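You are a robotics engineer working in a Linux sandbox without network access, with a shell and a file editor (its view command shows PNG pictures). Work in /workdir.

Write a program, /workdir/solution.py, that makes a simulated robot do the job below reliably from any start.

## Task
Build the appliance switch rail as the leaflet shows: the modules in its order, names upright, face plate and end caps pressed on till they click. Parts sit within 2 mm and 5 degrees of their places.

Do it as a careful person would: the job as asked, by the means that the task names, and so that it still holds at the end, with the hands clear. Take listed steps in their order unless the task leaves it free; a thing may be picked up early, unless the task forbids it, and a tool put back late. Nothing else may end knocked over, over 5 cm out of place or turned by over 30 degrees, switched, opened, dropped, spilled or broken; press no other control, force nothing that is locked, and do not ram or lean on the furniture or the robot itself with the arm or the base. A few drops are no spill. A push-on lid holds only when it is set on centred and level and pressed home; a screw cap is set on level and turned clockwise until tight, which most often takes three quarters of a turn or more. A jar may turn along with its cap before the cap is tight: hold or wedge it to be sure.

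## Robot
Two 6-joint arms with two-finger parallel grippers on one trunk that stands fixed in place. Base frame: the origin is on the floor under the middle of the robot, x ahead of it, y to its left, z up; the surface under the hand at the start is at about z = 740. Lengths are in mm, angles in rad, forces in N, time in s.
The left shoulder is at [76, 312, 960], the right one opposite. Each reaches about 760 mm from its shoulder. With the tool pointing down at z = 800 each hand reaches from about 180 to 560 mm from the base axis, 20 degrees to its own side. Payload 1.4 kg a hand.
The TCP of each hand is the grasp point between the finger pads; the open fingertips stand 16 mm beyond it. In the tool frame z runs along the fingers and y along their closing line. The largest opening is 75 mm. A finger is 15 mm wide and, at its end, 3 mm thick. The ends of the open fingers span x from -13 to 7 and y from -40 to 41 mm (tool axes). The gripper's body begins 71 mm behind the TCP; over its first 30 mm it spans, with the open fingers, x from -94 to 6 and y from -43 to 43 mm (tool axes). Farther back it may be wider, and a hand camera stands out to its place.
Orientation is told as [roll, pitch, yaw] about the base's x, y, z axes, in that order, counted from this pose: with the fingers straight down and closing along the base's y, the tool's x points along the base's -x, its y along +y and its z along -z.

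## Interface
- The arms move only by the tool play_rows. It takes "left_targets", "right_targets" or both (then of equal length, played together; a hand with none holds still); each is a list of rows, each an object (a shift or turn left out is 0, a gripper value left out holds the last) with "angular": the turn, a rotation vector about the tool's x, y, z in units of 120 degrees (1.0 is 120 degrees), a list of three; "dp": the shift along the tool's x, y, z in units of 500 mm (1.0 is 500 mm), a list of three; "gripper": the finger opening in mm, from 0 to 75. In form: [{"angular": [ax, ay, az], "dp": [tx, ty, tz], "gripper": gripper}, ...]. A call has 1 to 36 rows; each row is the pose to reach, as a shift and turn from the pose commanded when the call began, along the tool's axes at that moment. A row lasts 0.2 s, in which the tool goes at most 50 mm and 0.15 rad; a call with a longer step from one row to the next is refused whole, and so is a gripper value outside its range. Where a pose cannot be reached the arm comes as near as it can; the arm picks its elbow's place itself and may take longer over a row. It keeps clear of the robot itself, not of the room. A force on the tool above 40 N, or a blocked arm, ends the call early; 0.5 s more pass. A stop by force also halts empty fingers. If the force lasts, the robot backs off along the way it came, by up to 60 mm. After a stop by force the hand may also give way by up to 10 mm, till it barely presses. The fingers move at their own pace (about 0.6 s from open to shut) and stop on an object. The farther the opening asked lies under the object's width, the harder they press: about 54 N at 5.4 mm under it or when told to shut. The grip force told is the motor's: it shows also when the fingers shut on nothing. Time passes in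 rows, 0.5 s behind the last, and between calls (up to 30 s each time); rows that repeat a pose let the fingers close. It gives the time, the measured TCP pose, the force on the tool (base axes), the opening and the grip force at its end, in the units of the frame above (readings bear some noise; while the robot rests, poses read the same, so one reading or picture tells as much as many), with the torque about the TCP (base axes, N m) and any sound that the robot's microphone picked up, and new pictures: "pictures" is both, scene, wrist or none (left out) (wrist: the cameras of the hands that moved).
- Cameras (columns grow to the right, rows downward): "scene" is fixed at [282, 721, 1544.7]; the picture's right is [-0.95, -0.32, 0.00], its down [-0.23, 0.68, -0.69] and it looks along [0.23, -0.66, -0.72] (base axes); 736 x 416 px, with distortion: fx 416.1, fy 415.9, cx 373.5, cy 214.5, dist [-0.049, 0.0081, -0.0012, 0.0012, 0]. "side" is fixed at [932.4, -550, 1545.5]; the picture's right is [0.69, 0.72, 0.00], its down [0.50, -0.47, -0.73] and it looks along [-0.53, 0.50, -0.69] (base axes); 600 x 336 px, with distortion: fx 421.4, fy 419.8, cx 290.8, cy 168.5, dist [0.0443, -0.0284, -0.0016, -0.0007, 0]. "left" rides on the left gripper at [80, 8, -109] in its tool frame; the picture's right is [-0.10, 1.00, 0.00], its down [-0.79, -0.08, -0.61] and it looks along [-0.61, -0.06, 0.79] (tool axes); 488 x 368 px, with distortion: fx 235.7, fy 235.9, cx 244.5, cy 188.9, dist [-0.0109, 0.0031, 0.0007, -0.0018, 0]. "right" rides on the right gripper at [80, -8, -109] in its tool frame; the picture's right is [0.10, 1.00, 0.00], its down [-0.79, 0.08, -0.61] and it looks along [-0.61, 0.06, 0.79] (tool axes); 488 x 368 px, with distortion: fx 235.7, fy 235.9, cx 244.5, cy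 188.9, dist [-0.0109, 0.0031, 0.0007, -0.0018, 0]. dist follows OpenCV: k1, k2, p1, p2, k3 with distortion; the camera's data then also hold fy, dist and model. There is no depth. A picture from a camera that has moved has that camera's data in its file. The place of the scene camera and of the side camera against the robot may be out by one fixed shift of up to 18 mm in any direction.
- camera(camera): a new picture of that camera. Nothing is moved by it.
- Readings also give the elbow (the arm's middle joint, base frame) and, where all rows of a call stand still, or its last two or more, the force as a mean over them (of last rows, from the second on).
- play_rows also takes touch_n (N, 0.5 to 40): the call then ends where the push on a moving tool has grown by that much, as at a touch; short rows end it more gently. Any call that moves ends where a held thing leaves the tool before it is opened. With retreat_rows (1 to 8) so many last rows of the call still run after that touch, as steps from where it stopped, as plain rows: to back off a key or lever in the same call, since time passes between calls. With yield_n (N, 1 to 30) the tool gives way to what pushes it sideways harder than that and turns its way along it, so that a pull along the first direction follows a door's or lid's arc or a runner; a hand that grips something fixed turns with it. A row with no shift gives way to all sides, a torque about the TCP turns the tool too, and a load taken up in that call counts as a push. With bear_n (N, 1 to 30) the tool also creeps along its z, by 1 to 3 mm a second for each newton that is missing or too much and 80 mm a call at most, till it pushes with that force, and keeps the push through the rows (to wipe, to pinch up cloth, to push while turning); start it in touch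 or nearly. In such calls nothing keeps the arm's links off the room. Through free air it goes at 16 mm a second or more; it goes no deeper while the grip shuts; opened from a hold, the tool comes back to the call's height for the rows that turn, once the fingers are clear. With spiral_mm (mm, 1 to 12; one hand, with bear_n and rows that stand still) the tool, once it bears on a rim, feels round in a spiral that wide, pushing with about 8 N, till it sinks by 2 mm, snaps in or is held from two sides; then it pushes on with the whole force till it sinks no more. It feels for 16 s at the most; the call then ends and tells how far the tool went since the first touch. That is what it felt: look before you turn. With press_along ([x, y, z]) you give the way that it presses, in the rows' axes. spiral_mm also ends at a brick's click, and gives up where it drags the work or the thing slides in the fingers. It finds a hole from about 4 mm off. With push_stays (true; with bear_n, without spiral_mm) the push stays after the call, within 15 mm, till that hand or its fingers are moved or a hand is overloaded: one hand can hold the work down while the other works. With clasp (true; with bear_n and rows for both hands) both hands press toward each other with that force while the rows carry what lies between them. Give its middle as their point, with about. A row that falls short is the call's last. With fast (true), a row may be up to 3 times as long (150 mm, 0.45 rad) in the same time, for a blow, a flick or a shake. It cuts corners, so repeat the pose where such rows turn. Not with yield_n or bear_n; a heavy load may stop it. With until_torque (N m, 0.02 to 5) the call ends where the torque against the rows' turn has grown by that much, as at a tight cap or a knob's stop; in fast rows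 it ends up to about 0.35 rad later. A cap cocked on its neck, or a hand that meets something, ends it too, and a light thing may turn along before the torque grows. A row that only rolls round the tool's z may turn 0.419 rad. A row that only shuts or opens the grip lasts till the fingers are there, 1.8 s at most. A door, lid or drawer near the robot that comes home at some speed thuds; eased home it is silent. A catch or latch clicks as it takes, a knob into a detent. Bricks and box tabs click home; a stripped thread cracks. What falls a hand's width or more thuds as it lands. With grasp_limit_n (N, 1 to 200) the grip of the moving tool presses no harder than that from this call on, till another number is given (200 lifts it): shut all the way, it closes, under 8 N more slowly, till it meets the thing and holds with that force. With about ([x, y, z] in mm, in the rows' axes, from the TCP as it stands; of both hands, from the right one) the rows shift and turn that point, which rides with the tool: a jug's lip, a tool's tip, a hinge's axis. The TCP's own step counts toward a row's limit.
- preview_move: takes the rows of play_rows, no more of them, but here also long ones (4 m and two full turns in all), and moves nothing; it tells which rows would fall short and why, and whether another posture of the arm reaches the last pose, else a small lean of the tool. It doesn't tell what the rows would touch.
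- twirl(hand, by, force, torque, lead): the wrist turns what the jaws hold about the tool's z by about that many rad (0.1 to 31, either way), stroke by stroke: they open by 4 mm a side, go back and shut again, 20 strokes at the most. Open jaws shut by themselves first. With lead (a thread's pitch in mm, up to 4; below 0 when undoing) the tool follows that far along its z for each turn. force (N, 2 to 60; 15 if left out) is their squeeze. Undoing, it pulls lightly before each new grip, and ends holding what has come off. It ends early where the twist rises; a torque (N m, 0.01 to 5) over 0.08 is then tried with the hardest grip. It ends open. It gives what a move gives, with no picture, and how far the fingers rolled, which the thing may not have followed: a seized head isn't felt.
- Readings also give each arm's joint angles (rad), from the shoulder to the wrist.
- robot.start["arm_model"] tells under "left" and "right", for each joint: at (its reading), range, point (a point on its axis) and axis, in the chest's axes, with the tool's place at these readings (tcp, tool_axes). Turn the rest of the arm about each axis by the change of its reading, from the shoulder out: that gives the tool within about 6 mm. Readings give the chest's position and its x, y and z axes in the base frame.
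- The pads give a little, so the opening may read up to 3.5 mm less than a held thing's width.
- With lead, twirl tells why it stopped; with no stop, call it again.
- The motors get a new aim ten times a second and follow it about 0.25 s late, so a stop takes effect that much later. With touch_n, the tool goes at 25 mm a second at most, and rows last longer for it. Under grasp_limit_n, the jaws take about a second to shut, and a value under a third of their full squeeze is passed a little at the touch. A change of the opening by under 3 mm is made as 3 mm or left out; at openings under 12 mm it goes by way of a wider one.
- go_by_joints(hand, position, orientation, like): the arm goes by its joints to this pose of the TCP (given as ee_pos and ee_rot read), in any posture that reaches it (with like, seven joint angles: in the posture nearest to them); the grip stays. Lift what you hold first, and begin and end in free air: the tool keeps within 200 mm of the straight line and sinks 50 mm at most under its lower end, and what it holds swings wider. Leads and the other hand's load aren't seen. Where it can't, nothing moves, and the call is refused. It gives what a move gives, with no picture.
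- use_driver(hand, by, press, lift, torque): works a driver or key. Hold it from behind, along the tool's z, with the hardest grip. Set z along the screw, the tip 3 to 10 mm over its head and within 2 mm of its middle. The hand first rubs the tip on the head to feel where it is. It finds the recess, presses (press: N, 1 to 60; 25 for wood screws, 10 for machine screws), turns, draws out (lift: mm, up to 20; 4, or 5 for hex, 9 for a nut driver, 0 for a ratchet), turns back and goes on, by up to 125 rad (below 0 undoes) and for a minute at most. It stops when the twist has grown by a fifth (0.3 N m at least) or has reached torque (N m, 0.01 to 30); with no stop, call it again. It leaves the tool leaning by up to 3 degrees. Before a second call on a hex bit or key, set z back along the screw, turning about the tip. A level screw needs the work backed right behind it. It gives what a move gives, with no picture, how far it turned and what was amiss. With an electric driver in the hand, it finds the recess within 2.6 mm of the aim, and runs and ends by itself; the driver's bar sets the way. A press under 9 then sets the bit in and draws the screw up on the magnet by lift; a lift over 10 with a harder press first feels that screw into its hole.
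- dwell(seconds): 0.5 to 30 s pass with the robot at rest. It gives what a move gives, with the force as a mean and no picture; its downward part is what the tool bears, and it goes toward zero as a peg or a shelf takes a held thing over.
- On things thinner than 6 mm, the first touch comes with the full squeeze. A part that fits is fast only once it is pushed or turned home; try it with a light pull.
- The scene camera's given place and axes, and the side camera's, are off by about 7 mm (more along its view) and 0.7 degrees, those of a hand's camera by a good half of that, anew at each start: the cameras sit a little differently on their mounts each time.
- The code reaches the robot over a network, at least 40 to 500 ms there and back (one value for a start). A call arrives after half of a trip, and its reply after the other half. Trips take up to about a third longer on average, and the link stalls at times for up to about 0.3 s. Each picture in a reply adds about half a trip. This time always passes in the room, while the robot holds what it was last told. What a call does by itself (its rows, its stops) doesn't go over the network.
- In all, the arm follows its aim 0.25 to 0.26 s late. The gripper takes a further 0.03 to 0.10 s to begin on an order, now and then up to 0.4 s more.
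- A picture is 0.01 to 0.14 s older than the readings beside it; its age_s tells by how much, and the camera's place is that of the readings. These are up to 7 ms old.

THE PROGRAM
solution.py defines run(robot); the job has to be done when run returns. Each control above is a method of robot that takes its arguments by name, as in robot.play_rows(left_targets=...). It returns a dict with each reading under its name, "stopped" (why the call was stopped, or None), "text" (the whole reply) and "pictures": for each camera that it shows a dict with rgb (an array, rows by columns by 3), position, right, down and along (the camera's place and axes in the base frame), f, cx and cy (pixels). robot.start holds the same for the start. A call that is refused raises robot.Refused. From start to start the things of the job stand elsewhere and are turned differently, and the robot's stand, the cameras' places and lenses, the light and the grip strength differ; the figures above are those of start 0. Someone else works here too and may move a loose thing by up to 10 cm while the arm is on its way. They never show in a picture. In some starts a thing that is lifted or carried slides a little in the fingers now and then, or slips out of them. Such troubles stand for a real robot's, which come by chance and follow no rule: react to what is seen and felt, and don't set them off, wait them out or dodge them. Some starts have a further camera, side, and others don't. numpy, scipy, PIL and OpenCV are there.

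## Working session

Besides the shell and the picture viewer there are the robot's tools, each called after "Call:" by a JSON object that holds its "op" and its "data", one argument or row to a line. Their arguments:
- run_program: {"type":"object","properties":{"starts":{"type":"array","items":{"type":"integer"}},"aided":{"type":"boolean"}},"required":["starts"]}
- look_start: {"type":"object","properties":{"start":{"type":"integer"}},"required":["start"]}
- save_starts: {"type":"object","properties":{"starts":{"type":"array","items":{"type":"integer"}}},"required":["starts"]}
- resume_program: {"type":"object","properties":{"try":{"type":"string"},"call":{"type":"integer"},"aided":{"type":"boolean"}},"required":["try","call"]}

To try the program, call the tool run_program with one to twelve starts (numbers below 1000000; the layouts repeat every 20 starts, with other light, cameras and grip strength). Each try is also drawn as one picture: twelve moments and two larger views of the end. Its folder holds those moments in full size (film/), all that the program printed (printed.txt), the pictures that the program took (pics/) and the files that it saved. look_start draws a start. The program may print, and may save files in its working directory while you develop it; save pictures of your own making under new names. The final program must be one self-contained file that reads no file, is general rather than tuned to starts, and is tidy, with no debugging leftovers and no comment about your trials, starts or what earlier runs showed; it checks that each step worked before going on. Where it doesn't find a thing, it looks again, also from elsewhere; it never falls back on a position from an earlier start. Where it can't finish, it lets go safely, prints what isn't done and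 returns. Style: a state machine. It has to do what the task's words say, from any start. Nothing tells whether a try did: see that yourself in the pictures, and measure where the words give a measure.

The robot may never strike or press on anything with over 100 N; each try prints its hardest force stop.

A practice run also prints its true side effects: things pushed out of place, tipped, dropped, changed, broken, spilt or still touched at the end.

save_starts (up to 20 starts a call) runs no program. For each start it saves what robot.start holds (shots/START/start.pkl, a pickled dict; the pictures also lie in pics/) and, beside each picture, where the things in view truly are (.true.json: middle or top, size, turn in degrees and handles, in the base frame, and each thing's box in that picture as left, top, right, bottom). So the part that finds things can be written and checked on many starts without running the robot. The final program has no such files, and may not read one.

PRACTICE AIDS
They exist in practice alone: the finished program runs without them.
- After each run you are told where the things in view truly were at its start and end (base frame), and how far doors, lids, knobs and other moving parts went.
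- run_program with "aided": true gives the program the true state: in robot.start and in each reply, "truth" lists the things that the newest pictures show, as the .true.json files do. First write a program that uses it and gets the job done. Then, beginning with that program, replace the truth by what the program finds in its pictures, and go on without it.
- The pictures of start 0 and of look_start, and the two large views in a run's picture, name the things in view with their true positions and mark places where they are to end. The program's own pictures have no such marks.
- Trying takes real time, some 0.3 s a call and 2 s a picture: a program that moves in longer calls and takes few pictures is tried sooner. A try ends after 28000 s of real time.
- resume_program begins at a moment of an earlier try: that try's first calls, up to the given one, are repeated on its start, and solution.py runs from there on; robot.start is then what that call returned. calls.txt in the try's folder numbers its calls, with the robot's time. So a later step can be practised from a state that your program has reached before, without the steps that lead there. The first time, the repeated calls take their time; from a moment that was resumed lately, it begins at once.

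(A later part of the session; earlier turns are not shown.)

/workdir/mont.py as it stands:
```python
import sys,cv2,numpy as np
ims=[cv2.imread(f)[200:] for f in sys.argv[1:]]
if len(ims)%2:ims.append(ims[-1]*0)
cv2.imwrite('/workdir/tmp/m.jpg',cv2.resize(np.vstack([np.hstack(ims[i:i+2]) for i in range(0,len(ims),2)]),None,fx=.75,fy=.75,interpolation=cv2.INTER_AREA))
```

Call:
{"op": "run_program", "data": {
  "starts": [5014,5015,5016,5017,5018,5019,5020,5021],
  "aided": true
}}

```text
start 5014: the program ran to its end; ended at 1151 s after 540 calls; force stops 1, the hardest at 40 N; side effects: rail cover is still touched; picture: runs/053_start5014/film.png
truly, at the start (base frame, mm): module grid middle [571.0, 45.0, 768.0], turned -90.0 degrees; red hob module middle [493.0, -225.0, 774.0], turned -90.0 degrees; white fuse module middle [493.0, 250.0, 774.0], turned -90.0 degrees; blue fridge module middle [568.0, 415.0, 774.0], turned -90.0 degrees; white fuse module middle [493.0, 380.0, 774.0], turned -90.0 degrees; yellow hood module middle [493.0, 315.0, 774.0], turned -90.0 degrees; white fuse module middle [568.0, -325.0, 774.0], turned -90.0 degrees; green washer module middle [493.0, -160.0, 774.0], turned -90.0 degrees; white fuse module middle [493.0, -290.0, 774.0], turned -90.0 degrees; face plate middle [656.0, 45.0, 767.0], turned -90.0 degrees; end cap middle [493.0, 445.0, 766.0], turned -90.0 degrees; end cap middle [493.0, -355.0, 766.0], turned -90.0 degrees; aluminium trough middle [484.0, 56.0, 769.0], turned -90.0 degrees; switch kit board middle [568.0, 45.0, 751.0], turned -90.0 degrees
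truly, at the end (base frame, mm): module grid middle [484.0, 45.0, 786.0], turned -90.0 degrees; red hob module middle [485.0, 143.0, 788.0], turned -90.0 degrees; white fuse module middle [485.0, 59.0, 788.0], turned -90.0 degrees; blue fridge module middle [485.0, 87.0, 788.0], turned -90.0 degrees; white fuse module middle [485.0, 115.0, 788.0], turned -90.0 degrees; yellow hood module middle [485.0, 31.0, 788.0], turned -90.0 degrees; white fuse module middle [484.0, 3.0, 788.0], turned -91.0 degrees; green washer module middle [484.0, -26.0, 788.0], turned -90.0 degrees; white fuse module middle [484.0, -53.0, 788.0], turned 90.0 degrees; face plate middle [387.0, 214.0, 747.0], turned -90.0 degrees; end cap middle [494.0, 446.0, 766.0], turned -90.0 degrees; end cap middle [494.0, -354.0, 766.0], turned -90.0 degrees; aluminium trough middle [485.0, 56.0, 769.0], turned -90.0 degrees; switch kit board middle [569.0, 46.0, 751.0], turned -90.0 degrees
truly, parts that move: laser bracket slides from 0 (shut) to 160 (open) mm: -0 at the start, -0 to -0 on the way, -0 at the end; laser pole crank turns from 0 (shut) to 2880 (open) degrees: -0 at the start, -0 to -0 on the way, -0 at the end
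Setback: dropped on purpose
Setback: dropped on purpose
Setback: the green module isn't where it was
Setback: dropped on purpose
Setback: the fuse isn't where it was
Setback: dropped on purpose
Setback: the fuse isn't where it was
Setback: the right hand doesn't get into place with the fuse
Setback: the right hand doesn't get into place with the fuse
Setback: the fuse isn't where it was
Setback: the right arm was stopped: stopped in row 3 (right hand): the force on the tool passed its limit at 40 N (the readings are from after the stop); the commanded pose is now the measured one
Setback: the right hand doesn't get into place with the fuse
Setback: the right hand doesn't get into place with the fuse
Setback: the fuse isn't where it was
Setback: the fuse isn't where it was

start 5015: the program ran to its end; ended at 594 s after 268 calls; force stops 0; side effects: none; picture: runs/053_start5015/film.png
truly, at the start (base frame, mm): module grid middle [571.0, 45.0, 768.0], turned -90.0 degrees; red hob module middle [493.0, -225.0, 774.0], turned -90.0 degrees; white fuse module middle [493.0, 250.0, 774.0], turned -90.0 degrees; blue fridge module middle [568.0, 415.0, 774.0], turned -90.0 degrees; white fuse module middle [493.0, 380.0, 774.0], turned -90.0 degrees; yellow hood module middle [493.0, 315.0, 774.0], turned -90.0 degrees; white fuse module middle [568.0, -325.0, 774.0], turned -90.0 degrees; green washer module middle [493.0, -160.0, 774.0], turned -90.0 degrees; white fuse module middle [493.0, -290.0, 774.0], turned -90.0 degrees; face plate middle [656.0, 45.0, 767.0], turned -90.0 degrees; end cap middle [493.0, 445.0, 766.0], turned -90.0 degrees; end cap middle [493.0, -355.0, 766.0], turned -90.0 degrees; aluminium trough middle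 [484.0, 56.0, 769.0], turned -90.0 degrees; switch kit board middle [568.0, 45.0, 751.0], turned -90.0 degrees
truly, at the end (base frame, mm): module grid middle [483.0, 46.0, 786.0], turned -90.0 degrees; red hob module middle [483.0, 144.0, 788.0], turned -90.0 degrees; white fuse module middle [493.0, 250.0, 774.0], turned -90.0 degrees; blue fridge module middle [483.0, 88.0, 788.0], turned -90.0 degrees; white fuse module middle [493.0, 380.0, 774.0], turned -90.0 degrees; yellow hood module middle [483.0, 32.0, 788.0], turned -90.0 degrees; white fuse module middle [568.0, -325.0, 774.0], turned -90.0 degrees; green washer module middle [480.0, -24.0, 804.0], turned -90.0 degrees; white fuse module middle [493.0, -290.0, 774.0], turned -90.0 degrees; face plate middle [388.0, 214.0, 747.0], turned -90.0 degrees; end cap middle [493.0, 445.0, 766.0], turned -90.0 degrees; end cap middle [493.0, -355.0, 766.0], turned -90.0 degrees; aluminium trough middle [483.0, 56.0, 769.0], turned -90.0 degrees; switch kit board middle [568.0, 45.0, 751.0], turned -90.0 degrees
truly, parts that move: laser bracket slides from 0 (shut) to 160 (open) mm: -0 at the start, -0 to -0 on the way, -0 at the end; laser pole crank turns from 0 (shut) to 2880 (open) degrees: -0 at the start, -0 to -0 on the way, -0 at the end
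Setback: dropped on purpose
Setback: dropped on purpose
Setback: the green module isn't where it was
Setback: the green module has fallen where it can't be got at
Giving up: can't find: green module
Not done: green module, fuse, fuse, fuse, fuse, face plate, end cap, end cap

start 5016: the program ran to its end; ended at 674 s after 311 calls; force stops 0; side effects: none; picture: runs/053_start5016/film.png
truly, at the start (base frame, mm): module grid middle [571.0, 45.0, 768.0], turned -90.0 degrees; red hob module middle [493.0, -225.0, 774.0], turned -90.0 degrees; white fuse module middle [493.0, 250.0, 774.0], turned -90.0 degrees; blue fridge module middle [568.0, 415.0, 774.0], turned -90.0 degrees; white fuse module middle [493.0, 380.0, 774.0], turned -90.0 degrees; yellow hood module middle [493.0, 315.0, 774.0], turned -90.0 degrees; white fuse module middle [568.0, -325.0, 774.0], turned -90.0 degrees; green washer module middle [493.0, -160.0, 774.0], turned -90.0 degrees; white fuse module middle [493.0, -290.0, 774.0], turned -90.0 degrees; face plate middle [656.0, 45.0, 767.0], turned -90.0 degrees; end cap middle [493.0, 445.0, 766.0], turned -90.0 degrees; end cap middle [493.0, -355.0, 766.0], turned -90.0 degrees; aluminium trough middle [484.0, 56.0, 769.0], turned -90.0 degrees; switch kit board middle [568.0, 45.0, 751.0], turned -90.0 degrees
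truly, at the end (base frame, mm): module grid middle [483.0, 46.0, 786.0], turned -90.0 degrees; red hob module middle [483.0, 144.0, 788.0], turned -90.0 degrees; white fuse module middle [493.0, 250.0, 774.0], turned -90.0 degrees; blue fridge module middle [483.0, 88.0, 788.0], turned -90.0 degrees; white fuse module middle [493.0, 380.0, 774.0], turned -90.0 degrees; yellow hood module middle [483.0, 32.0, 788.0], turned -90.0 degrees; white fuse module middle [568.0, -325.0, 774.0], turned -90.0 degrees; green washer module middle [483.0, -32.0, 805.0], turned -90.0 degrees; white fuse module middle [493.0, -290.0, 774.0], turned -90.0 degrees; face plate middle [386.0, 214.0, 747.0], turned -90.0 degrees; end cap middle [493.0, 445.0, 766.0], turned -90.0 degrees; end cap middle [493.0, -355.0, 766.0], turned -90.0 degrees; aluminium trough middle [484.0, 56.0, 769.0], turned -90.0 degrees; switch kit board middle [568.0, 45.0, 751.0], turned -90.0 degrees
truly, parts that move: laser bracket slides from 0 (shut) to 160 (open) mm: -0 at the start, -0 to -0 on the way, -0 at the end; laser pole crank turns from 0 (shut) to 2880 (open) degrees: -0 at the start, -0 to -0 on the way, -0 at the end
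Setback: dropped on purpose
Setback: dropped on purpose
Setback: dropped on purpose
Setback: the yellow module isn't where it was
Setback: dropped on purpose
Setback: the green module isn't where it was
Giving up: can't find: green module
Not done: green module, fuse, fuse, fuse, fuse, face plate, end cap, end cap

start 5017: the program ran to its end; ended at 817 s after 413 calls; force stops 0; side effects: rail cover is still touched; picture: runs/053_start5017/film.png
truly, at the start (base frame, mm): module grid middle [571.0, 45.0, 768.0], turned -90.0 degrees; red hob module middle [493.0, -225.0, 774.0], turned -90.0 degrees; white fuse module middle [493.0, 250.0, 774.0], turned -90.0 degrees; blue fridge module middle [568.0, 415.0, 774.0], turned -90.0 degrees; white fuse module middle [493.0, 380.0, 774.0], turned -90.0 degrees; yellow hood module middle [493.0, 315.0, 774.0], turned -90.0 degrees; white fuse module middle [568.0, -325.0, 774.0], turned -90.0 degrees; green washer module middle [493.0, -160.0, 774.0], turned -90.0 degrees; white fuse module middle [493.0, -290.0, 774.0], turned -90.0 degrees; face plate middle [656.0, 45.0, 767.0], turned -90.0 degrees; end cap middle [493.0, 445.0, 766.0], turned -90.0 degrees; end cap middle [493.0, -355.0, 766.0], turned -90.0 degrees; aluminium trough middle [484.0, 56.0, 769.0], turned -90.0 degrees; switch kit board middle [568.0, 45.0, 751.0], turned -90.0 degrees
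truly, at the end (base frame, mm): module grid middle [483.0, 44.0, 786.0], turned -90.0 degrees; red hob module middle [483.0, 142.0, 788.0], turned -90.0 degrees; white fuse module middle [483.0, 58.0, 788.0], turned -90.0 degrees; blue fridge module middle [483.0, 86.0, 788.0], turned -90.0 degrees; white fuse module middle [483.0, 114.0, 788.0], turned -90.0 degrees; yellow hood module middle [483.0, 30.0, 788.0], turned -90.0 degrees; white fuse module middle [483.0, -54.0, 788.0], turned -90.0 degrees; green washer module middle [483.0, -26.0, 788.0], turned -90.0 degrees; white fuse module middle [483.0, 2.0, 788.0], turned -90.0 degrees; face plate middle [390.0, 213.0, 747.0], turned -90.0 degrees; end cap middle [493.0, 445.0, 766.0], turned -90.0 degrees; end cap middle [493.0, -355.0, 766.0], turned -90.0 degrees; aluminium trough middle [483.0, 55.0, 769.0], turned -90.0 degrees; switch kit board middle [568.0, 45.0, 751.0], turned -90.0 degrees; switch rail leaflet middle [835.0, 154.0, 873.0], turned -84.0 degrees
truly, parts that move: laser bracket slides from 0 (shut) to 160 (open) mm: -0 at the start, -0 to -0 on the way, -0 at the end; laser pole crank turns from 0 (shut) to 2880 (open) degrees: -0 at the start, -0 to -0 on the way, -0 at the end
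Setback: dropped on purpose
Setback: the right arm was stopped: stopped in row 16 (right hand): the held thing left the tool; the commanded pose is now the measured one
Setback: dropped on purpose
Setback: dropped on purpose
Setback: the yellow module isn't where it was
Setback: dropped on purpose
Setback: dropped on purpose

start 5018: the program ran to its end; ended at 1197 s after 476 calls; force stops 0; side effects: rail cover is still touched; picture: runs/053_start5018/film.png
truly, at the start (base frame, mm): module grid middle [571.0, 45.0, 768.0], turned -90.0 degrees; red hob module middle [493.0, -225.0, 774.0], turned -90.0 degrees; white fuse module middle [493.0, 250.0, 774.0], turned -90.0 degrees; blue fridge module middle [568.0, 415.0, 774.0], turned -90.0 degrees; white fuse module middle [493.0, 380.0, 774.0], turned -90.0 degrees; yellow hood module middle [493.0, 315.0, 774.0], turned -90.0 degrees; white fuse module middle [568.0, -325.0, 774.0], turned -90.0 degrees; green washer module middle [493.0, -160.0, 774.0], turned -90.0 degrees; white fuse module middle [493.0, -290.0, 774.0], turned -90.0 degrees; face plate middle [656.0, 45.0, 767.0], turned -90.0 degrees; end cap middle [493.0, 445.0, 766.0], turned -90.0 degrees; end cap middle [493.0, -355.0, 766.0], turned -90.0 degrees
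truly, at the end (base frame, mm): module grid middle [483.0, 45.0, 786.0], turned -90.0 degrees; red hob module middle [483.0, -53.0, 788.0], turned 90.0 degrees; white fuse module middle [483.0, 87.0, 788.0], turned -90.0 degrees; blue fridge module middle [483.0, 3.0, 788.0], turned 90.0 degrees; white fuse module middle [483.0, 31.0, 788.0], turned -90.0 degrees; yellow hood module middle [483.0, 59.0, 788.0], turned 91.0 degrees; white fuse module middle [483.0, -25.0, 788.0], turned -90.0 degrees; green washer module middle [483.0, 116.0, 788.0], turned 90.0 degrees; white fuse module middle [483.0, 144.0, 788.0], turned 90.0 degrees; face plate middle [388.0, 214.0, 747.0], turned -90.0 degrees; end cap middle [493.0, 445.0, 766.0], turned -90.0 degrees; end cap middle [493.0, -355.0, 766.0], turned -90.0 degrees; aluminium trough middle [483.0, 55.0, 769.0], turned -90.0 degrees; switch kit board middle [568.0, 45.0, 751.0], turned -90.0 degrees
truly, parts that move: laser bracket slides from 0 (shut) to 160 (open) mm: -0 at the start, -0 to -0 on the way, -0 at the end; laser pole crank turns from 0 (shut) to 2880 (open) degrees: -0 at the start, -0 to -0 on the way, -0 at the end
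Setback: the fuse isn't where it was
Setback: dropped on purpose
Setback: dropped on purpose
Setback: the left arm was stopped: stopped in row 8 (left hand): the held thing left the tool; the commanded pose is now the measured one
Setback: dropped on purpose

start 5019: the program ran to its end; ended at 845 s after 385 calls; force stops 0; side effects: rail cover is still touched; picture: runs/053_start5019/film.png
truly, at the start (base frame, mm): module grid middle [571.0, 45.0, 768.0], turned -90.0 degrees; red hob module middle [493.0, -225.0, 774.0], turned -90.0 degrees; white fuse module middle [493.0, 250.0, 774.0], turned -90.0 degrees; blue fridge module middle [568.0, 415.0, 774.0], turned -90.0 degrees; white fuse module middle [493.0, 380.0, 774.0], turned -90.0 degrees; yellow hood module middle [493.0, 315.0, 774.0], turned -90.0 degrees; white fuse module middle [568.0, -325.0, 774.0], turned -90.0 degrees; green washer module middle [493.0, -160.0, 774.0], turned -90.0 degrees; white fuse module middle [493.0, -290.0, 774.0], turned -90.0 degrees; face plate middle [656.0, 45.0, 767.0], turned -90.0 degrees; end cap middle [493.0, 445.0, 766.0], turned -90.0 degrees; end cap middle [493.0, -355.0, 766.0], turned -90.0 degrees; aluminium trough middle [484.0, 56.0, 769.0], turned -90.0 degrees; switch kit board middle [568.0, 45.0, 751.0], turned -90.0 degrees
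truly, at the end (base frame, mm): module grid middle [483.0, 46.0, 786.0], turned -90.0 degrees; red hob module middle [483.0, 144.0, 788.0], turned -90.0 degrees; white fuse module middle [483.0, -52.0, 788.0], turned -90.0 degrees; blue fridge module middle [483.0, 88.0, 788.0], turned -90.0 degrees; white fuse module middle [483.0, 116.0, 788.0], turned -90.0 degrees; yellow hood module middle [483.0, 32.0, 788.0], turned -90.0 degrees; white fuse module middle [483.0, 4.0, 788.0], turned -90.0 degrees; green washer module middle [483.0, -24.0, 788.0], turned -90.0 degrees; white fuse module middle [483.0, 60.0, 788.0], turned -90.0 degrees; face plate middle [388.0, 214.0, 747.0], turned -90.0 degrees; end cap middle [493.0, 445.0, 766.0], turned -90.0 degrees; end cap middle [493.0, -355.0, 766.0], turned -90.0 degrees; aluminium trough middle [483.0, 56.0, 769.0], turned -90.0 degrees; switch kit board middle [568.0, 45.0, 751.0], turned -90.0 degrees; switch rail leaflet middle [830.0, 143.0, 873.0], turned -90.0 degrees
truly, parts that move: laser bracket slides from 0 (shut) to 160 (open) mm: -0 at the start, -0 to -0 on the way, -0 at the end; laser pole crank turns from 0 (shut) to 2880 (open) degrees: -0 at the start, -0 to -0 on the way, -0 at the end
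Setback: the yellow module isn't where it was
Setback: dropped on purpose
Setback: the green module isn't where it was
Setback: dropped on purpose
Setback: dropped on purpose
Setback: the fuse isn't where it was

start 5020: the program ran to its end; ended at 408 s after 178 calls; force stops 0; side effects: none; picture: runs/053_start5020/film.png
truly, at the start (base frame, mm): module grid middle [571.0, 45.0, 768.0], turned -90.0 degrees; red hob module middle [493.0, -225.0, 774.0], turned -90.0 degrees; white fuse module middle [493.0, 250.0, 774.0], turned -90.0 degrees; blue fridge module middle [568.0, 415.0, 774.0], turned -90.0 degrees; white fuse module middle [493.0, 380.0, 774.0], turned -90.0 degrees; yellow hood module middle [493.0, 315.0, 774.0], turned -90.0 degrees; white fuse module middle [568.0, -325.0, 774.0], turned -90.0 degrees; green washer module middle [493.0, -160.0, 774.0], turned -90.0 degrees; white fuse module middle [493.0, -290.0, 774.0], turned -90.0 degrees; face plate middle [656.0, 45.0, 767.0], turned -90.0 degrees; end cap middle [493.0, 445.0, 766.0], turned -90.0 degrees; end cap middle [493.0, -355.0, 766.0], turned -90.0 degrees; aluminium trough middle [484.0, 56.0, 769.0], turned -90.0 degrees; switch kit board middle [568.0, 45.0, 751.0], turned -90.0 degrees
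truly, at the end (base frame, mm): module grid middle [484.0, 46.0, 786.0], turned -90.0 degrees; red hob module middle [483.0, 144.0, 788.0], turned -90.0 degrees; white fuse module middle [489.0, 255.0, 774.0], turned -83.0 degrees; blue fridge module middle [525.0, 222.0, 776.0], turned -74.0 degrees; white fuse module middle [493.0, 380.0, 774.0], turned -90.0 degrees; yellow hood module middle [493.0, 315.0, 774.0], turned -90.0 degrees; white fuse module middle [568.0, -325.0, 774.0], turned -90.0 degrees; green washer module middle [493.0, -160.0, 774.0], turned -90.0 degrees; white fuse module middle [493.0, -290.0, 774.0], turned -90.0 degrees; face plate middle [387.0, 213.0, 747.0], turned -90.0 degrees; end cap middle [493.0, 445.0, 766.0], turned -90.0 degrees; end cap middle [493.0, -355.0, 766.0], turned -90.0 degrees; aluminium trough middle [484.0, 56.0, 769.0], turned -90.0 degrees; switch kit board middle [568.0, 45.0, 751.0], turned -90.0 degrees
truly, parts that move: laser bracket slides from 0 (shut) to 160 (open) mm: -0 at the start, -0 to -0 on the way, -0 at the end; laser pole crank turns from 0 (shut) to 2880 (open) degrees: -0 at the start, -0 to -0 on the way, -0 at the end
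Setback: dropped on purpose
Setback: dropped on purpose
Setback: the blue module isn't where it was
Giving up: can't find: blue module
Not done: blue module, yellow module, green module, fuse, fuse, fuse, fuse, face plate, end cap, end cap

start 5021: the program ran to its end; ended at 1290 s after 629 calls; force stops 0; side effects: rail cover is still touched; picture: runs/053_start5021/film.png
truly, at the start (base frame, mm): module grid middle [571.0, 45.0, 768.0], turned -90.0 degrees; red hob module middle [493.0, -225.0, 774.0], turned -90.0 degrees; white fuse module middle [493.0, 250.0, 774.0], turned -90.0 degrees; blue fridge module middle [568.0, 415.0, 774.0], turned -90.0 degrees; white fuse module middle [493.0, 380.0, 774.0], turned -90.0 degrees; yellow hood module middle [493.0, 315.0, 774.0], turned -90.0 degrees; white fuse module middle [568.0, -325.0, 774.0], turned -90.0 degrees; green washer module middle [493.0, -160.0, 774.0], turned -90.0 degrees; white fuse module middle [493.0, -290.0, 774.0], turned -90.0 degrees; face plate middle [656.0, 45.0, 767.0], turned -90.0 degrees; end cap middle [493.0, 445.0, 766.0], turned -90.0 degrees; end cap middle [493.0, -355.0, 766.0], turned -90.0 degrees; aluminium trough middle [484.0, 56.0, 769.0], turned -90.0 degrees; switch kit board middle [568.0, 45.0, 751.0], turned -90.0 degrees
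truly, at the end (base frame, mm): module grid middle [483.0, 46.0, 786.0], turned -90.0 degrees; red hob module middle [483.0, 144.0, 788.0], turned -90.0 degrees; white fuse module middle [483.0, 116.0, 788.0], turned -89.0 degrees; blue fridge module middle [483.0, 88.0, 788.0], turned -90.0 degrees; white fuse module middle [483.0, 60.0, 788.0], turned -90.0 degrees; yellow hood module middle [483.0, 32.0, 788.0], turned -90.0 degrees; white fuse module middle [483.0, -52.0, 788.0], turned 90.0 degrees; green washer module middle [483.0, -24.0, 788.0], turned -90.0 degrees; white fuse module middle [483.0, 4.0, 788.0], turned 90.0 degrees; face plate middle [389.0, 213.0, 747.0], turned -90.0 degrees; end cap middle [493.0, 445.0, 766.0], turned -90.0 degrees; end cap middle [493.0, -355.0, 766.0], turned -90.0 degrees; aluminium trough middle [483.0, 56.0, 769.0], turned -90.0 degrees; switch kit board middle [568.0, 45.0, 751.0], turned -90.0 degrees
truly, parts that move: laser bracket slides from 0 (shut) to 160 (open) mm: -0 at the start, -0 to -0 on the way, -0 at the end; pilot drill battery release button slides from 0 (shut) to 4 (open) mm: -0 at the start, -0 to -0 on the way, -0 at the end; laser pole crank turns from 0 (shut) to 2880 (open) degrees: -0 at the start, -0 to -0 on the way, -0 at the end
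Setback: the left arm was stopped: stopped in row 5 (left hand): the held thing left the tool; the commanded pose is now the measured one
Setback: dropped on purpose
Setback: the green module isn't where it was
Setback: the green module isn't where it was
Setback: the right hand doesn't get into place with the green module
Setback: dropped on purpose
Setback: the fuse isn't where it was
Setback: the left arm was stopped: stopped in row 6 (left hand): the held thing left the tool; the commanded pose is now the measured one
Setback: the fuse isn't where it was
Setback: dropped on purpose
Setback: dropped on purpose
Setback: the right hand doesn't get into place with the fuse
Setback: the fingers didn't close on the fuse
Setback: the fuse isn't where it was
Setback: the right arm was stopped: stopped in row 23 (right hand): the held thing left the tool; the commanded pose is now the measured one
```

```bash
cd /workdir; head -40 runs/053_start5018/log.txt | cut -c1-420; grep -n "gland" runs/053_start5018/log.txt | cut -c1-60
```

```text
## survey call 0 t=0.0 
look 4 right corr [11.1 10.1 -4.2  1.2  1.1  4.6] board:284/0.95 cpu 0.6
look 6 right corr [-0.6  1.3 -1.2 -0.   0.2  0.2] board:203/0.95 cpu 0.4
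look 8 right corr [ 0.2 -0.2  1.1  0.5  0.1 -0.5] board:296/0.98 cpu 0.5
look 12 left corr [ -0.7  -4.8 -21.2   0.9  -4.8   1. ] board:305/0.90 cpu 0.6
look 14 left corr [ 7.7  6.   8.4 -0.1 -0.8 -0.1] board:223/0.92 cpu 0.4
look 16 left corr [ 1.5 -0.9  0.5  0.1  0.3  0.2] board:301/0.98 cpu 0.4
   missing [('trough', 'pale'), ('grid', 'dark'), ('plate', 'pale'), ('module', 'red'), ('module', 'yellow'), ('module', 'green'), ('module', 'blue'), ('module', 'pale'), ('module', 'pale'), ('module', 'pale'), ('module', 'pale'), ('cap', 'dark'), ('cap', 'dark')] gland None [] cpu 5.5
## choose call 16 t=None 
## search call 16 t=None 
   missing [('trough', 'pale'), ('grid', 'dark'), ('plate', 'pale'), ('module', 'red'), ('module', 'yellow'), ('module', 'green'), ('module', 'blue'), ('module', 'pale'), ('module', 'pale'), ('module', 'pale'), ('module', 'pale'), ('cap', 'dark'), ('cap', 'dark')] gland None [] cpu 0.0
look 18 left corr [-0.1  0.5 -0.1  0.  -0.1 -0.2] board:104/0.94 cpu 0.2
look 21 right corr [-0.4  1.2 -0.4 -0.3  0.   0.3] board:102/0.92 cpu 0.3
look 24 left corr [ 0.2 -0.6  0.2 -0.   0.  -0. ] board:244/0.92 cpu 0.4
look 27 right corr [-0.1 -0.  -0.5  0.1 -0.1 -0.1] board:260/0.93 cpu 0.4
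look 30 left corr [ 0.6  0.1  0.4 -0.1  0.1  0.2] board:126/0.94 cpu 0.3
look 33 right corr [ 1.1 -0.1  0.7  0.2  0.1 -0.2] board:125/0.94 cpu 0.3
look 36 left corr [-0.8 -0.  -0.   0.1 -0.1 -0.1] board:324/0.93 cpu 0.3
look 39 right corr [-0.1 -0.3  0.2 -0.  -0.2  0.1] board:321/0.91 cpu 0.3
look 42 left corr [-0.6  1.1  0.4  0.   0.  -0.2] board:239/0.90 trough:405/0.56 cpu 0.4
look 45 right corr [ 0.2  0.8  0.2 -0.1  0.1  0.2] board:232/0.94 trough:395/0.92 cpu 0.1
look 48 left corr [-0.5  0.5  0.7 -0.2  0.   0.1] board:161/0.96 trough:347/0.73 cpu 0.1
look 51 right corr [-1.4 -0.9 -0.8  0.1 -0.1 -0.1] board:159/0.82 trough:362/0.78 cpu 0.1
look 54 left corr [-0.3 -1.1 -0.8  0.1 -0.1  0.1] board:300/0.93 trough:499/0.59 cpu 0.4
look 57 right corr [ 1.3  0.4 -0.1 -0.1 -0.1  0.1] board:296/0.96 trough:475/0.98 grid:888/0.81 cpu 0.1
look 60 left corr [ 1.3  0.5 -0.2 -0.1  0.  -0.1] board:144/0.99 trough:227/0.78 grid:538/0.73 plate:754/0.82 cpu 0.1
look 63 right corr [-0.5  0.2 -0.6  0.1  0.1  0. ] board:157/1.00 trough:219/0.91 grid:522/0.81 plate:719/0.94 cap:120/0.93 red:151/0.82 fuse:138/0.94 green:158/0.75 cpu 0.2
look 66 left corr [ 0.3  1.1  1.4  0.  -0.2  0.2] board:263/0.98 trough:714/0.82 grid:828/0.87 plate:640/0.97 red:94/0.86 green:163/0.80 yellow:100/0.66 fuse:162/0.71 cpu 0.2
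look 69 right corr [-0.1  0.2  2.   0.2 -0.1 -0.1] board:260/0.97 trough:714/0.98 grid:832/0.90 plate:651/0.97 red:104/0.88 green:162/0.93 blue:33/0.91 yellow:67/0.91 fuse:163/0.79 cpu 0.2
   FALLEN ('on its head', array([521.,  12., 762.]), -3, np.float64(0.56)) TRUTH []
## choose call 69 t=None 
## read_leaflet call 69 t=None 
## choose call 81 t=None grid
   plan fuse right merit 1.53 cost 0.050 at [531.1   1.7 740.   -0.9  -5.1  -2. ] [390. -10. 740.   0.   0. -45.] cpu 1.3
## pick call 81 t=None grid
look 83 right corr [-1.1 -0.4  0.5 -0.1  0.1 -0.1] board:75/0.81 trough:410/0.92 grid:735/0.94 plate:506/0.90 fuse:46/0.72 cpu 0.2
look 85 right corr [-0.8 -0.7 -0.2 -0.   0.1  0.1] board:47/1.00 trough:396/0.88 grid:498/0.94 plate:323/0.92 fuse:32/0.44 cpu 0.1
## recover call 85 t=None grid
   TROUBLE the fuse isn't where it was
## choose call 87 t=228.9 grid
8:   missing [('trough', 'pale'), ('grid', 'dark'), ('plate'
11:   missing [('trough', 'pale'), ('grid', 'dark'), ('plate
47:   missing [('module', 'pale')] gland -1 [('trough', [484
96:   missing [] gland -1 [('trough', [485.0, 46.0, 752.0, 0
135:   missing [('module', 'blue')] gland -1 [('trough', [48
230:   missing [] gland -1 [('trough', [484.0, 45.0, 753.0, 
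268:   missing [] gland -1 [('trough', [484.0, 45.0, 753.0, 
```

View /workdir/runs/053_start5018/film.png

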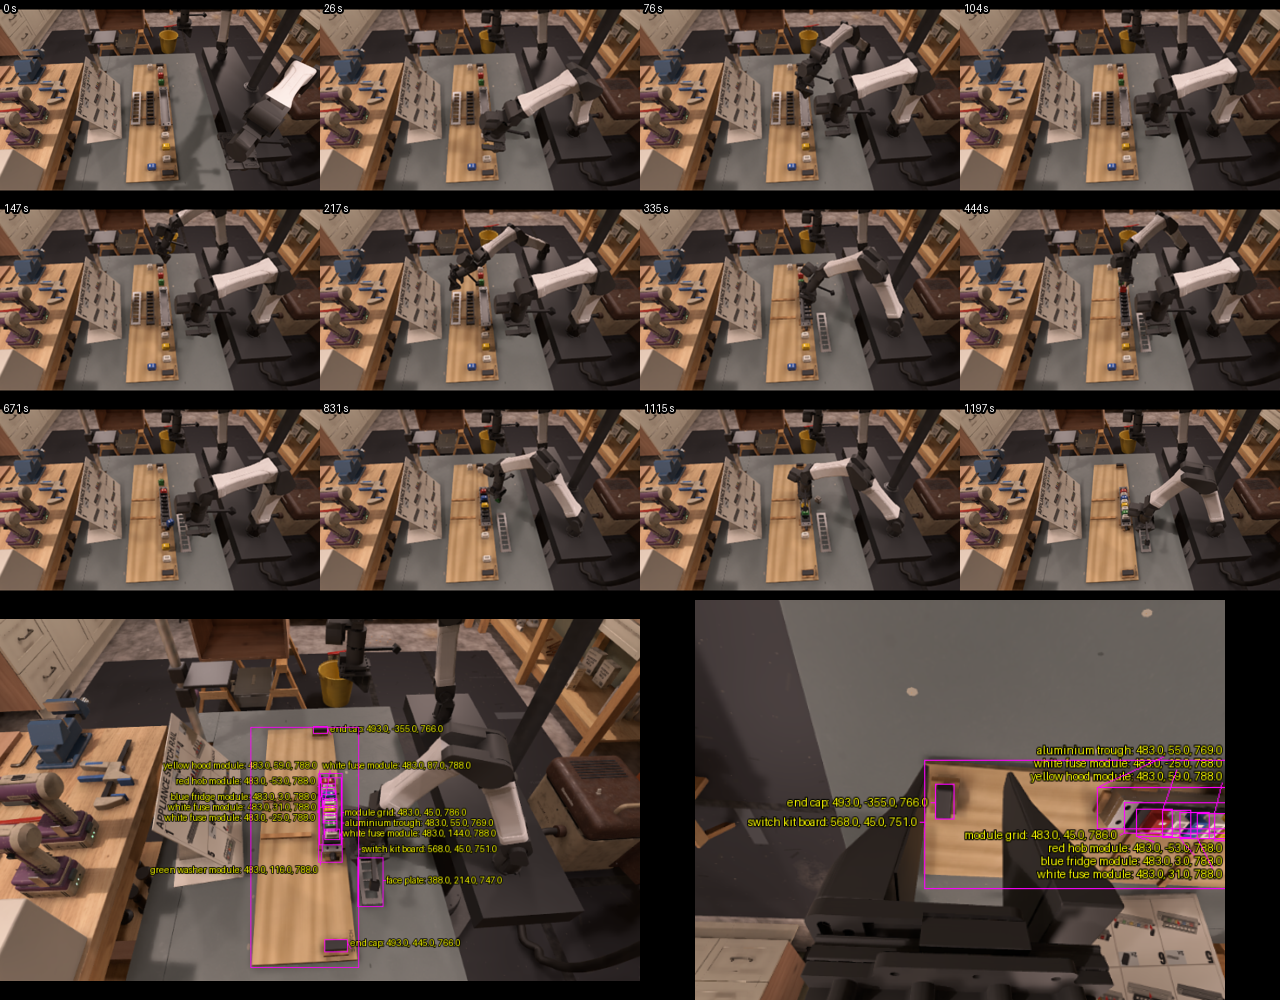

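```bash
cd /workdir; R=runs/053_start5018; python mont.py $R/o008.jpg $R/o016.jpg $R/o039.jpg $R/o042.jpg; cat sv7.py | head -40; cat mksv.py; ls -la tmp/*.pkl
```

```text
"""long parts: best true and best false candidate over the six survey views"""
from refil import *
TRUE={'trough':(484,45),'grid':(571,45),'plate':(656,45)}
for run in sys.argv[1:]:
    V=[];J=[]
    refilter(run,6,False,lambda n,job,v,parts:(V.append(v),J.append(job)));job=J[0];s=''
    others=[]
    for kind in LONG:
        good,bad=[],[]
        for v in V:
            for p in candidates(v,kind,np.eye(4),job.board.T@shift(0,0,FINDING[kind][1]),np.add(BOARD_HALF,10),others,1.5 if FINDING[kind][1] else .3):
                L=inverse(job.board.T)@p.T;xy=L[:2,3]+(568,45)
                ok=np.linalg.norm(xy-TRUE[kind])<5 and abs(heading(L))<3
                (good if ok else bad).append((round(p.match,2),p.colour,xy.round().tolist(),p))
        good.sort(key=lambda e:-e[0]);bad.sort(key=lambda e:-e[0])
        want=dict(KIT)[kind]
        g=[e for e in good if e[1]==want];b=[e for e in bad if e[1]==want]
        s+=f' {kind} true {[float(e[0]) for e in g[:2]]} wrongcol {[(float(e[0]),e[1]) for e in good if e[1]!=want][:1]} false {[(float(e[0]),e[2]) for e in b[:1]]} |'
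        if good:others.append(good[0][3])
    print(run[9:],s,flush=True)
"""stores the survey views of runs, with filtered camera poses"""
import sys,glob,copy,json
from refil import *
for run in sys.argv[1:]:
    V=[];st={}
    def hook(n,job,v,parts):
        w=copy.copy(v);w.maps=None;V.append(w);st['board']=job.board.T
    refilter(run,6,False,hook)
    pickle.dump((st['board'],V),open(f'tmp/sv_{run}.pkl','wb'))
-rw-r--r-- 1 agent agent     227131 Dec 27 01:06 tmp/arms.pkl
-rw-r--r-- 1 agent agent 1830701342 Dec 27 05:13 tmp/leaf.pkl
-rw-r--r-- 1 agent agent      83275 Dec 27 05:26 tmp/lf3.pkl
-rw-r--r-- 1 agent agent     625238 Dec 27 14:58 tmp/md4.pkl
-rw-r--r-- 1 agent agent  184706806 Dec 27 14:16 tmp/mdrops.pkl
-rw-r--r-- 1 agent agent      18898 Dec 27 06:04 tmp/msA.pkl
-rw-r--r-- 1 agent agent      17216 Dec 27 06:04 tmp/msB.pkl
-rw-r--r-- 1 agent agent  103426737 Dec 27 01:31 tmp/rep_019_start100.pkl
-rw-r--r-- 1 agent agent   91128174 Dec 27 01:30 tmp/rep_019_start101.pkl
-rw-r--r-- 1 agent agent   83174315 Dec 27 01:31 tmp/rep_019_start102.pkl
-rw-r--r-- 1 agent agent   88234645 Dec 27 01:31 tmp/rep_019_start103.pkl
-rw-r--r-- 1 agent agent   83173628 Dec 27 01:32 tmp/rep_019_start104.pkl
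-rw-r--r-- 1 agent agent   87515863 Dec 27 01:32 tmp/rep_019_start113.pkl
-rw-r--r-- 1 agent agent      46582 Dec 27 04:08 tmp/rf_019_start100.pkl
-rw-r--r-- 1 agent agent      38524 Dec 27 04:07 tmp/rf_019_start101.pkl
-rw-r--r-- 1 agent agent      36627 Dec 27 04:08 tmp/rf_019_start102.pkl
-rw-r--r-- 1 agent agent      37293 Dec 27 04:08 tmp/rf_019_start103.pkl
-rw-r--r-- 1 agent agent      34694 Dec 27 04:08 tmp/rf_019_start104.pkl
-rw-r--r-- 1 agent agent      38240 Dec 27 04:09 tmp/rf_019_start113.pkl
-rw-r--r-- 1 agent agent      28528 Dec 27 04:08 tmp/rf_023_start307.pkl
-rw-r--r-- 1 agent agent      41218 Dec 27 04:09 tmp/rf_023_start308.pkl
-rw-r--r-- 1 agent agent      32778 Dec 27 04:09 tmp/rf_023_start309.pkl
-rw-r--r-- 1 agent agent      29755 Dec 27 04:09 tmp/rf_023_start310.pkl
-rw-r--r-- 1 agent agent      32350 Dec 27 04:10 tmp/rf_023_start311.pkl
-rw-r--r-- 1 agent agent      41181 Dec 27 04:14 tmp/rf_023_start312.pkl
-rw-r--r-- 1 agent agent      35722 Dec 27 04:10 tmp/rf_023_start314.pkl
-rw-r--r-- 1 agent agent      34095 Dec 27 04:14 tmp/rf_023_start315.pkl
-rw-r--r-- 1 agent agent      32900 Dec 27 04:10 tmp/rf_023_start316.pkl
-rw-r--r-- 1 agent agent      33571 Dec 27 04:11 tmp/rf_023_start317.pkl
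-rw-r--r-- 1 agent agent      34528 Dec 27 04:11 tmp/rf_023_start318.pkl
-rw-r--r-- 1 agent agent      28700 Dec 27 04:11 tmp/rf_023_start319.pkl
-rw-r--r-- 1 agent agent   17244077 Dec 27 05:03 tmp/sv_019_start100.pkl
-rw-r--r-- 1 agent agent   17244077 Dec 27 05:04 tmp/sv_019_start101.pkl
-rw-r--r-- 1 agent agent   17244077 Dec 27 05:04 tmp/sv_019_start102.pkl
-rw-r--r-- 1 agent agent   17244077 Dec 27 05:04 tmp/sv_019_start103.pkl
-rw-r--r-- 1 agent agent   17244077 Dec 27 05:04 tmp/sv_019_start104.pkl
-rw-r--r-- 1 agent agent   17244077 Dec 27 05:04 tmp/sv_019_start113.pkl
-rw-r--r-- 1 agent agent   17244077 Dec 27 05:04 tmp/sv_023_start307.pkl
-rw-r--r-- 1 agent agent   17244077 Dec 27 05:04 tmp/sv_023_start308.pkl
-rw-r--r-- 1 agent agent   17244077 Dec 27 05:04 tmp/sv_023_start309.pkl
-rw-r--r-- 1 agent agent   17244077 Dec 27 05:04 tmp/sv_023_start310.pkl
-rw-r--r-- 1 agent agent   17244077 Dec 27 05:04 tmp/sv_023_start311.pkl
-rw-r--r-- 1 agent agent   17244077 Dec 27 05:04 tmp/sv_023_start312.pkl
-rw-r--r-- 1 agent agent   17244077 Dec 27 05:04 tmp/sv_023_start314.pkl
-rw-r--r-- 1 agent agent   17244077 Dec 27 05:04 tmp/sv_023_start315.pkl
-rw-r--r-- 1 agent agent   17244077 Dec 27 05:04 tmp/sv_023_start316.pkl
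-rw-r--r-- 1 agent agent   17244077 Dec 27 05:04 tmp/sv_023_start317.pkl
-rw-r--r-- 1 agent agent   17244077 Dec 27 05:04 tmp/sv_023_start318.pkl
-rw-r--r-- 1 agent agent   17244077 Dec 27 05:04 tmp/sv_023_start319.pkl
-rw-r--r-- 1 agent agent   17244077 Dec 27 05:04 tmp/sv_024_start400.pkl
-rw-r--r-- 1 agent agent   17244077 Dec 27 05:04 tmp/sv_024_start401.pkl
-rw-r--r-- 1 agent agent   17244077 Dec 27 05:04 tmp/sv_024_start402.pkl
-rw-r--r-- 1 agent agent   17244077 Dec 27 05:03 tmp/sv_024_start403.pkl
-rw-r--r-- 1 agent agent   17244077 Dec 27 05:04 tmp/sv_024_start404.pkl
-rw-r--r-- 1 agent agent   17244077 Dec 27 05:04 tmp/sv_024_start405.pkl
-rw-r--r-- 1 agent agent   17244077 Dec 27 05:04 tmp/sv_024_start406.pkl
-rw-r--r-- 1 agent agent   17244077 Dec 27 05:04 tmp/sv_024_start407.pkl
-rw-r--r-- 1 agent agent   17244077 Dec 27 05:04 tmp/sv_024_start408.pkl
-rw-r--r-- 1 agent agent   17244077 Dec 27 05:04 tmp/sv_024_start409.pkl
-rw-r--r-- 1 agent agent   17244077 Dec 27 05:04 tmp/sv_024_start410.pkl
-rw-r--r-- 1 agent agent   17244077 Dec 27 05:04 tmp/sv_024_start411.pkl
-rw-r--r-- 1 agent agent   17244077 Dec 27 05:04 tmp/sv_025_start412.pkl
-rw-r--r-- 1 agent agent   17244077 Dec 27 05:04 tmp/sv_025_start413.pkl
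-rw-r--r-- 1 agent agent   17244077 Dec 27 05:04 tmp/sv_025_start414.pkl
-rw-r--r-- 1 agent agent   17244077 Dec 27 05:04 tmp/sv_025_start415.pkl
-rw-r--r-- 1 agent agent   17244077 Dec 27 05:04 tmp/sv_025_start416.pkl
-rw-r--r-- 1 agent agent   17244077 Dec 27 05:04 tmp/sv_025_start417.pkl
-rw-r--r-- 1 agent agent   17244077 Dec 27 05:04 tmp/sv_025_start418.pkl
-rw-r--r-- 1 agent agent   17244077 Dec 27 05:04 tmp/sv_025_start419.pkl
-rw-r--r-- 1 agent agent   17244077 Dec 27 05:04 tmp/sv_025_start420.pkl
-rw-r--r-- 1 agent agent   17244077 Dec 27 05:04 tmp/sv_025_start421.pkl
-rw-r--r-- 1 agent agent   17244077 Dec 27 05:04 tmp/sv_025_start422.pkl
-rw-r--r-- 1 agent agent   17244077 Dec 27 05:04 tmp/sv_025_start423.pkl
-rw-r--r-- 1 agent agent      20344 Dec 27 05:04 tmp/svc_019_start100.pkl
-rw-r--r-- 1 agent agent      27106 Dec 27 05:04 tmp/svc_019_start101.pkl
-rw-r--r-- 1 agent agent      28417 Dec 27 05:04 tmp/svc_019_start102.pkl
-rw-r--r-- 1 agent agent      28864 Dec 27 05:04 tmp/svc_019_start103.pkl
-rw-r--r-- 1 agent agent      23279 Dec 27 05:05 tmp/svc_019_start104.pkl
-rw-r--r-- 1 agent agent      18919 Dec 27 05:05 tmp/svc_019_start113.pkl
-rw-r--r-- 1 agent agent      22476 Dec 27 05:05 tmp/svc_023_start307.pkl
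-rw-r--r-- 1 agent agent      24093 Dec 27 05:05 tmp/svc_023_start308.pkl
-rw-r--r-- 1 agent agent      20467 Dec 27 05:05 tmp/svc_023_start309.pkl
-rw-r--r-- 1 agent agent      26452 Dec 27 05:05 tmp/svc_023_start310.pkl
-rw-r--r-- 1 agent agent      32529 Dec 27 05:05 tmp/svc_023_start311.pkl
-rw-r--r-- 1 agent agent      23827 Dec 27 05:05 tmp/svc_023_start312.pkl
-rw-r--r-- 1 agent agent      23967 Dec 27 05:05 tmp/svc_023_start314.pkl
-rw-r--r-- 1 agent agent      29507 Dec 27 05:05 tmp/svc_023_start315.pkl
-rw-r--r-- 1 agent agent      23809 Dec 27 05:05 tmp/svc_023_start316.pkl
-rw-r--r-- 1 agent agent      23011 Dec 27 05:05 tmp/svc_023_start317.pkl
-rw-r--r-- 1 agent agent      24120 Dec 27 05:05 tmp/svc_023_start318.pkl
-rw-r--r-- 1 agent agent      26725 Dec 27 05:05 tmp/svc_023_start319.pkl
-rw-r--r-- 1 agent agent      27798 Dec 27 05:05 tmp/svc_024_start400.pkl
-rw-r--r-- 1 agent agent      23682 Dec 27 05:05 tmp/svc_024_start401.pkl
-rw-r--r-- 1 agent agent      25243 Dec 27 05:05 tmp/svc_024_start402.pkl
-rw-r--r-- 1 agent agent      24095 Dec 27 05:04 tmp/svc_024_start403.pkl
-rw-r--r-- 1 agent agent      29321 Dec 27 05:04 tmp/svc_024_start404.pkl
-rw-r--r-- 1 agent agent      23609 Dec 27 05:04 tmp/svc_024_start405.pkl
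-rw-r--r-- 1 agent agent      24043 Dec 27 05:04 tmp/svc_024_start406.pkl
-rw-r--r-- 1 agent agent      22231 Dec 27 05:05 tmp/svc_024_start407.pkl
-rw-r--r-- 1 agent agent      26005 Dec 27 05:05 tmp/svc_024_start408.pkl
-rw-r--r-- 1 agent agent      23071 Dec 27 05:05 tmp/svc_024_start409.pkl
-rw-r--r-- 1 agent agent      22215 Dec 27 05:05 tmp/svc_024_start410.pkl
-rw-r--r-- 1 agent agent      29127 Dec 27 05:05 tmp/svc_024_start411.pkl
-rw-r--r-- 1 agent agent      22125 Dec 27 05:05 tmp/svc_025_start412.pkl
-rw-r--r-- 1 agent agent      24820 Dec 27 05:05 tmp/svc_025_start413.pkl
-rw-r--r-- 1 agent agent      28878 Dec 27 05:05 tmp/svc_025_start414.pkl
-rw-r--r-- 1 agent agent      26216 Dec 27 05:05 tmp/svc_025_start415.pkl
-rw-r--r-- 1 agent agent      26502 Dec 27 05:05 tmp/svc_025_start416.pkl
-rw-r--r-- 1 agent agent      25852 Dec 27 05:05 tmp/svc_025_start417.pkl
-rw-r--r-- 1 agent agent      23887 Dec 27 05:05 tmp/svc_025_start418.pkl
-rw-r--r-- 1 agent agent      24022 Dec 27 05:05 tmp/svc_025_start419.pkl
-rw-r--r-- 1 agent agent      23772 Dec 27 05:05 tmp/svc_025_start420.pkl
-rw-r--r-- 1 agent agent      32101 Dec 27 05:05 tmp/svc_025_start421.pkl
-rw-r--r-- 1 agent agent      20597 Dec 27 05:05 tmp/svc_025_start422.pkl
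-rw-r--r-- 1 agent agent      27304 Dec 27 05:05 tmp/svc_025_start423.pkl
-rw-r--r-- 1 agent agent  172442433 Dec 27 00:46 tmp/views.pkl
-rw-r--r-- 1 agent agent  137955692 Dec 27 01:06 tmp/views2.pkl
-rw-r--r-- 1 agent agent  120741033 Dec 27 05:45 tmp/wbA.pkl
-rw-r--r-- 1 agent agent  120741033 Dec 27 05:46 tmp/wbB.pkl
```

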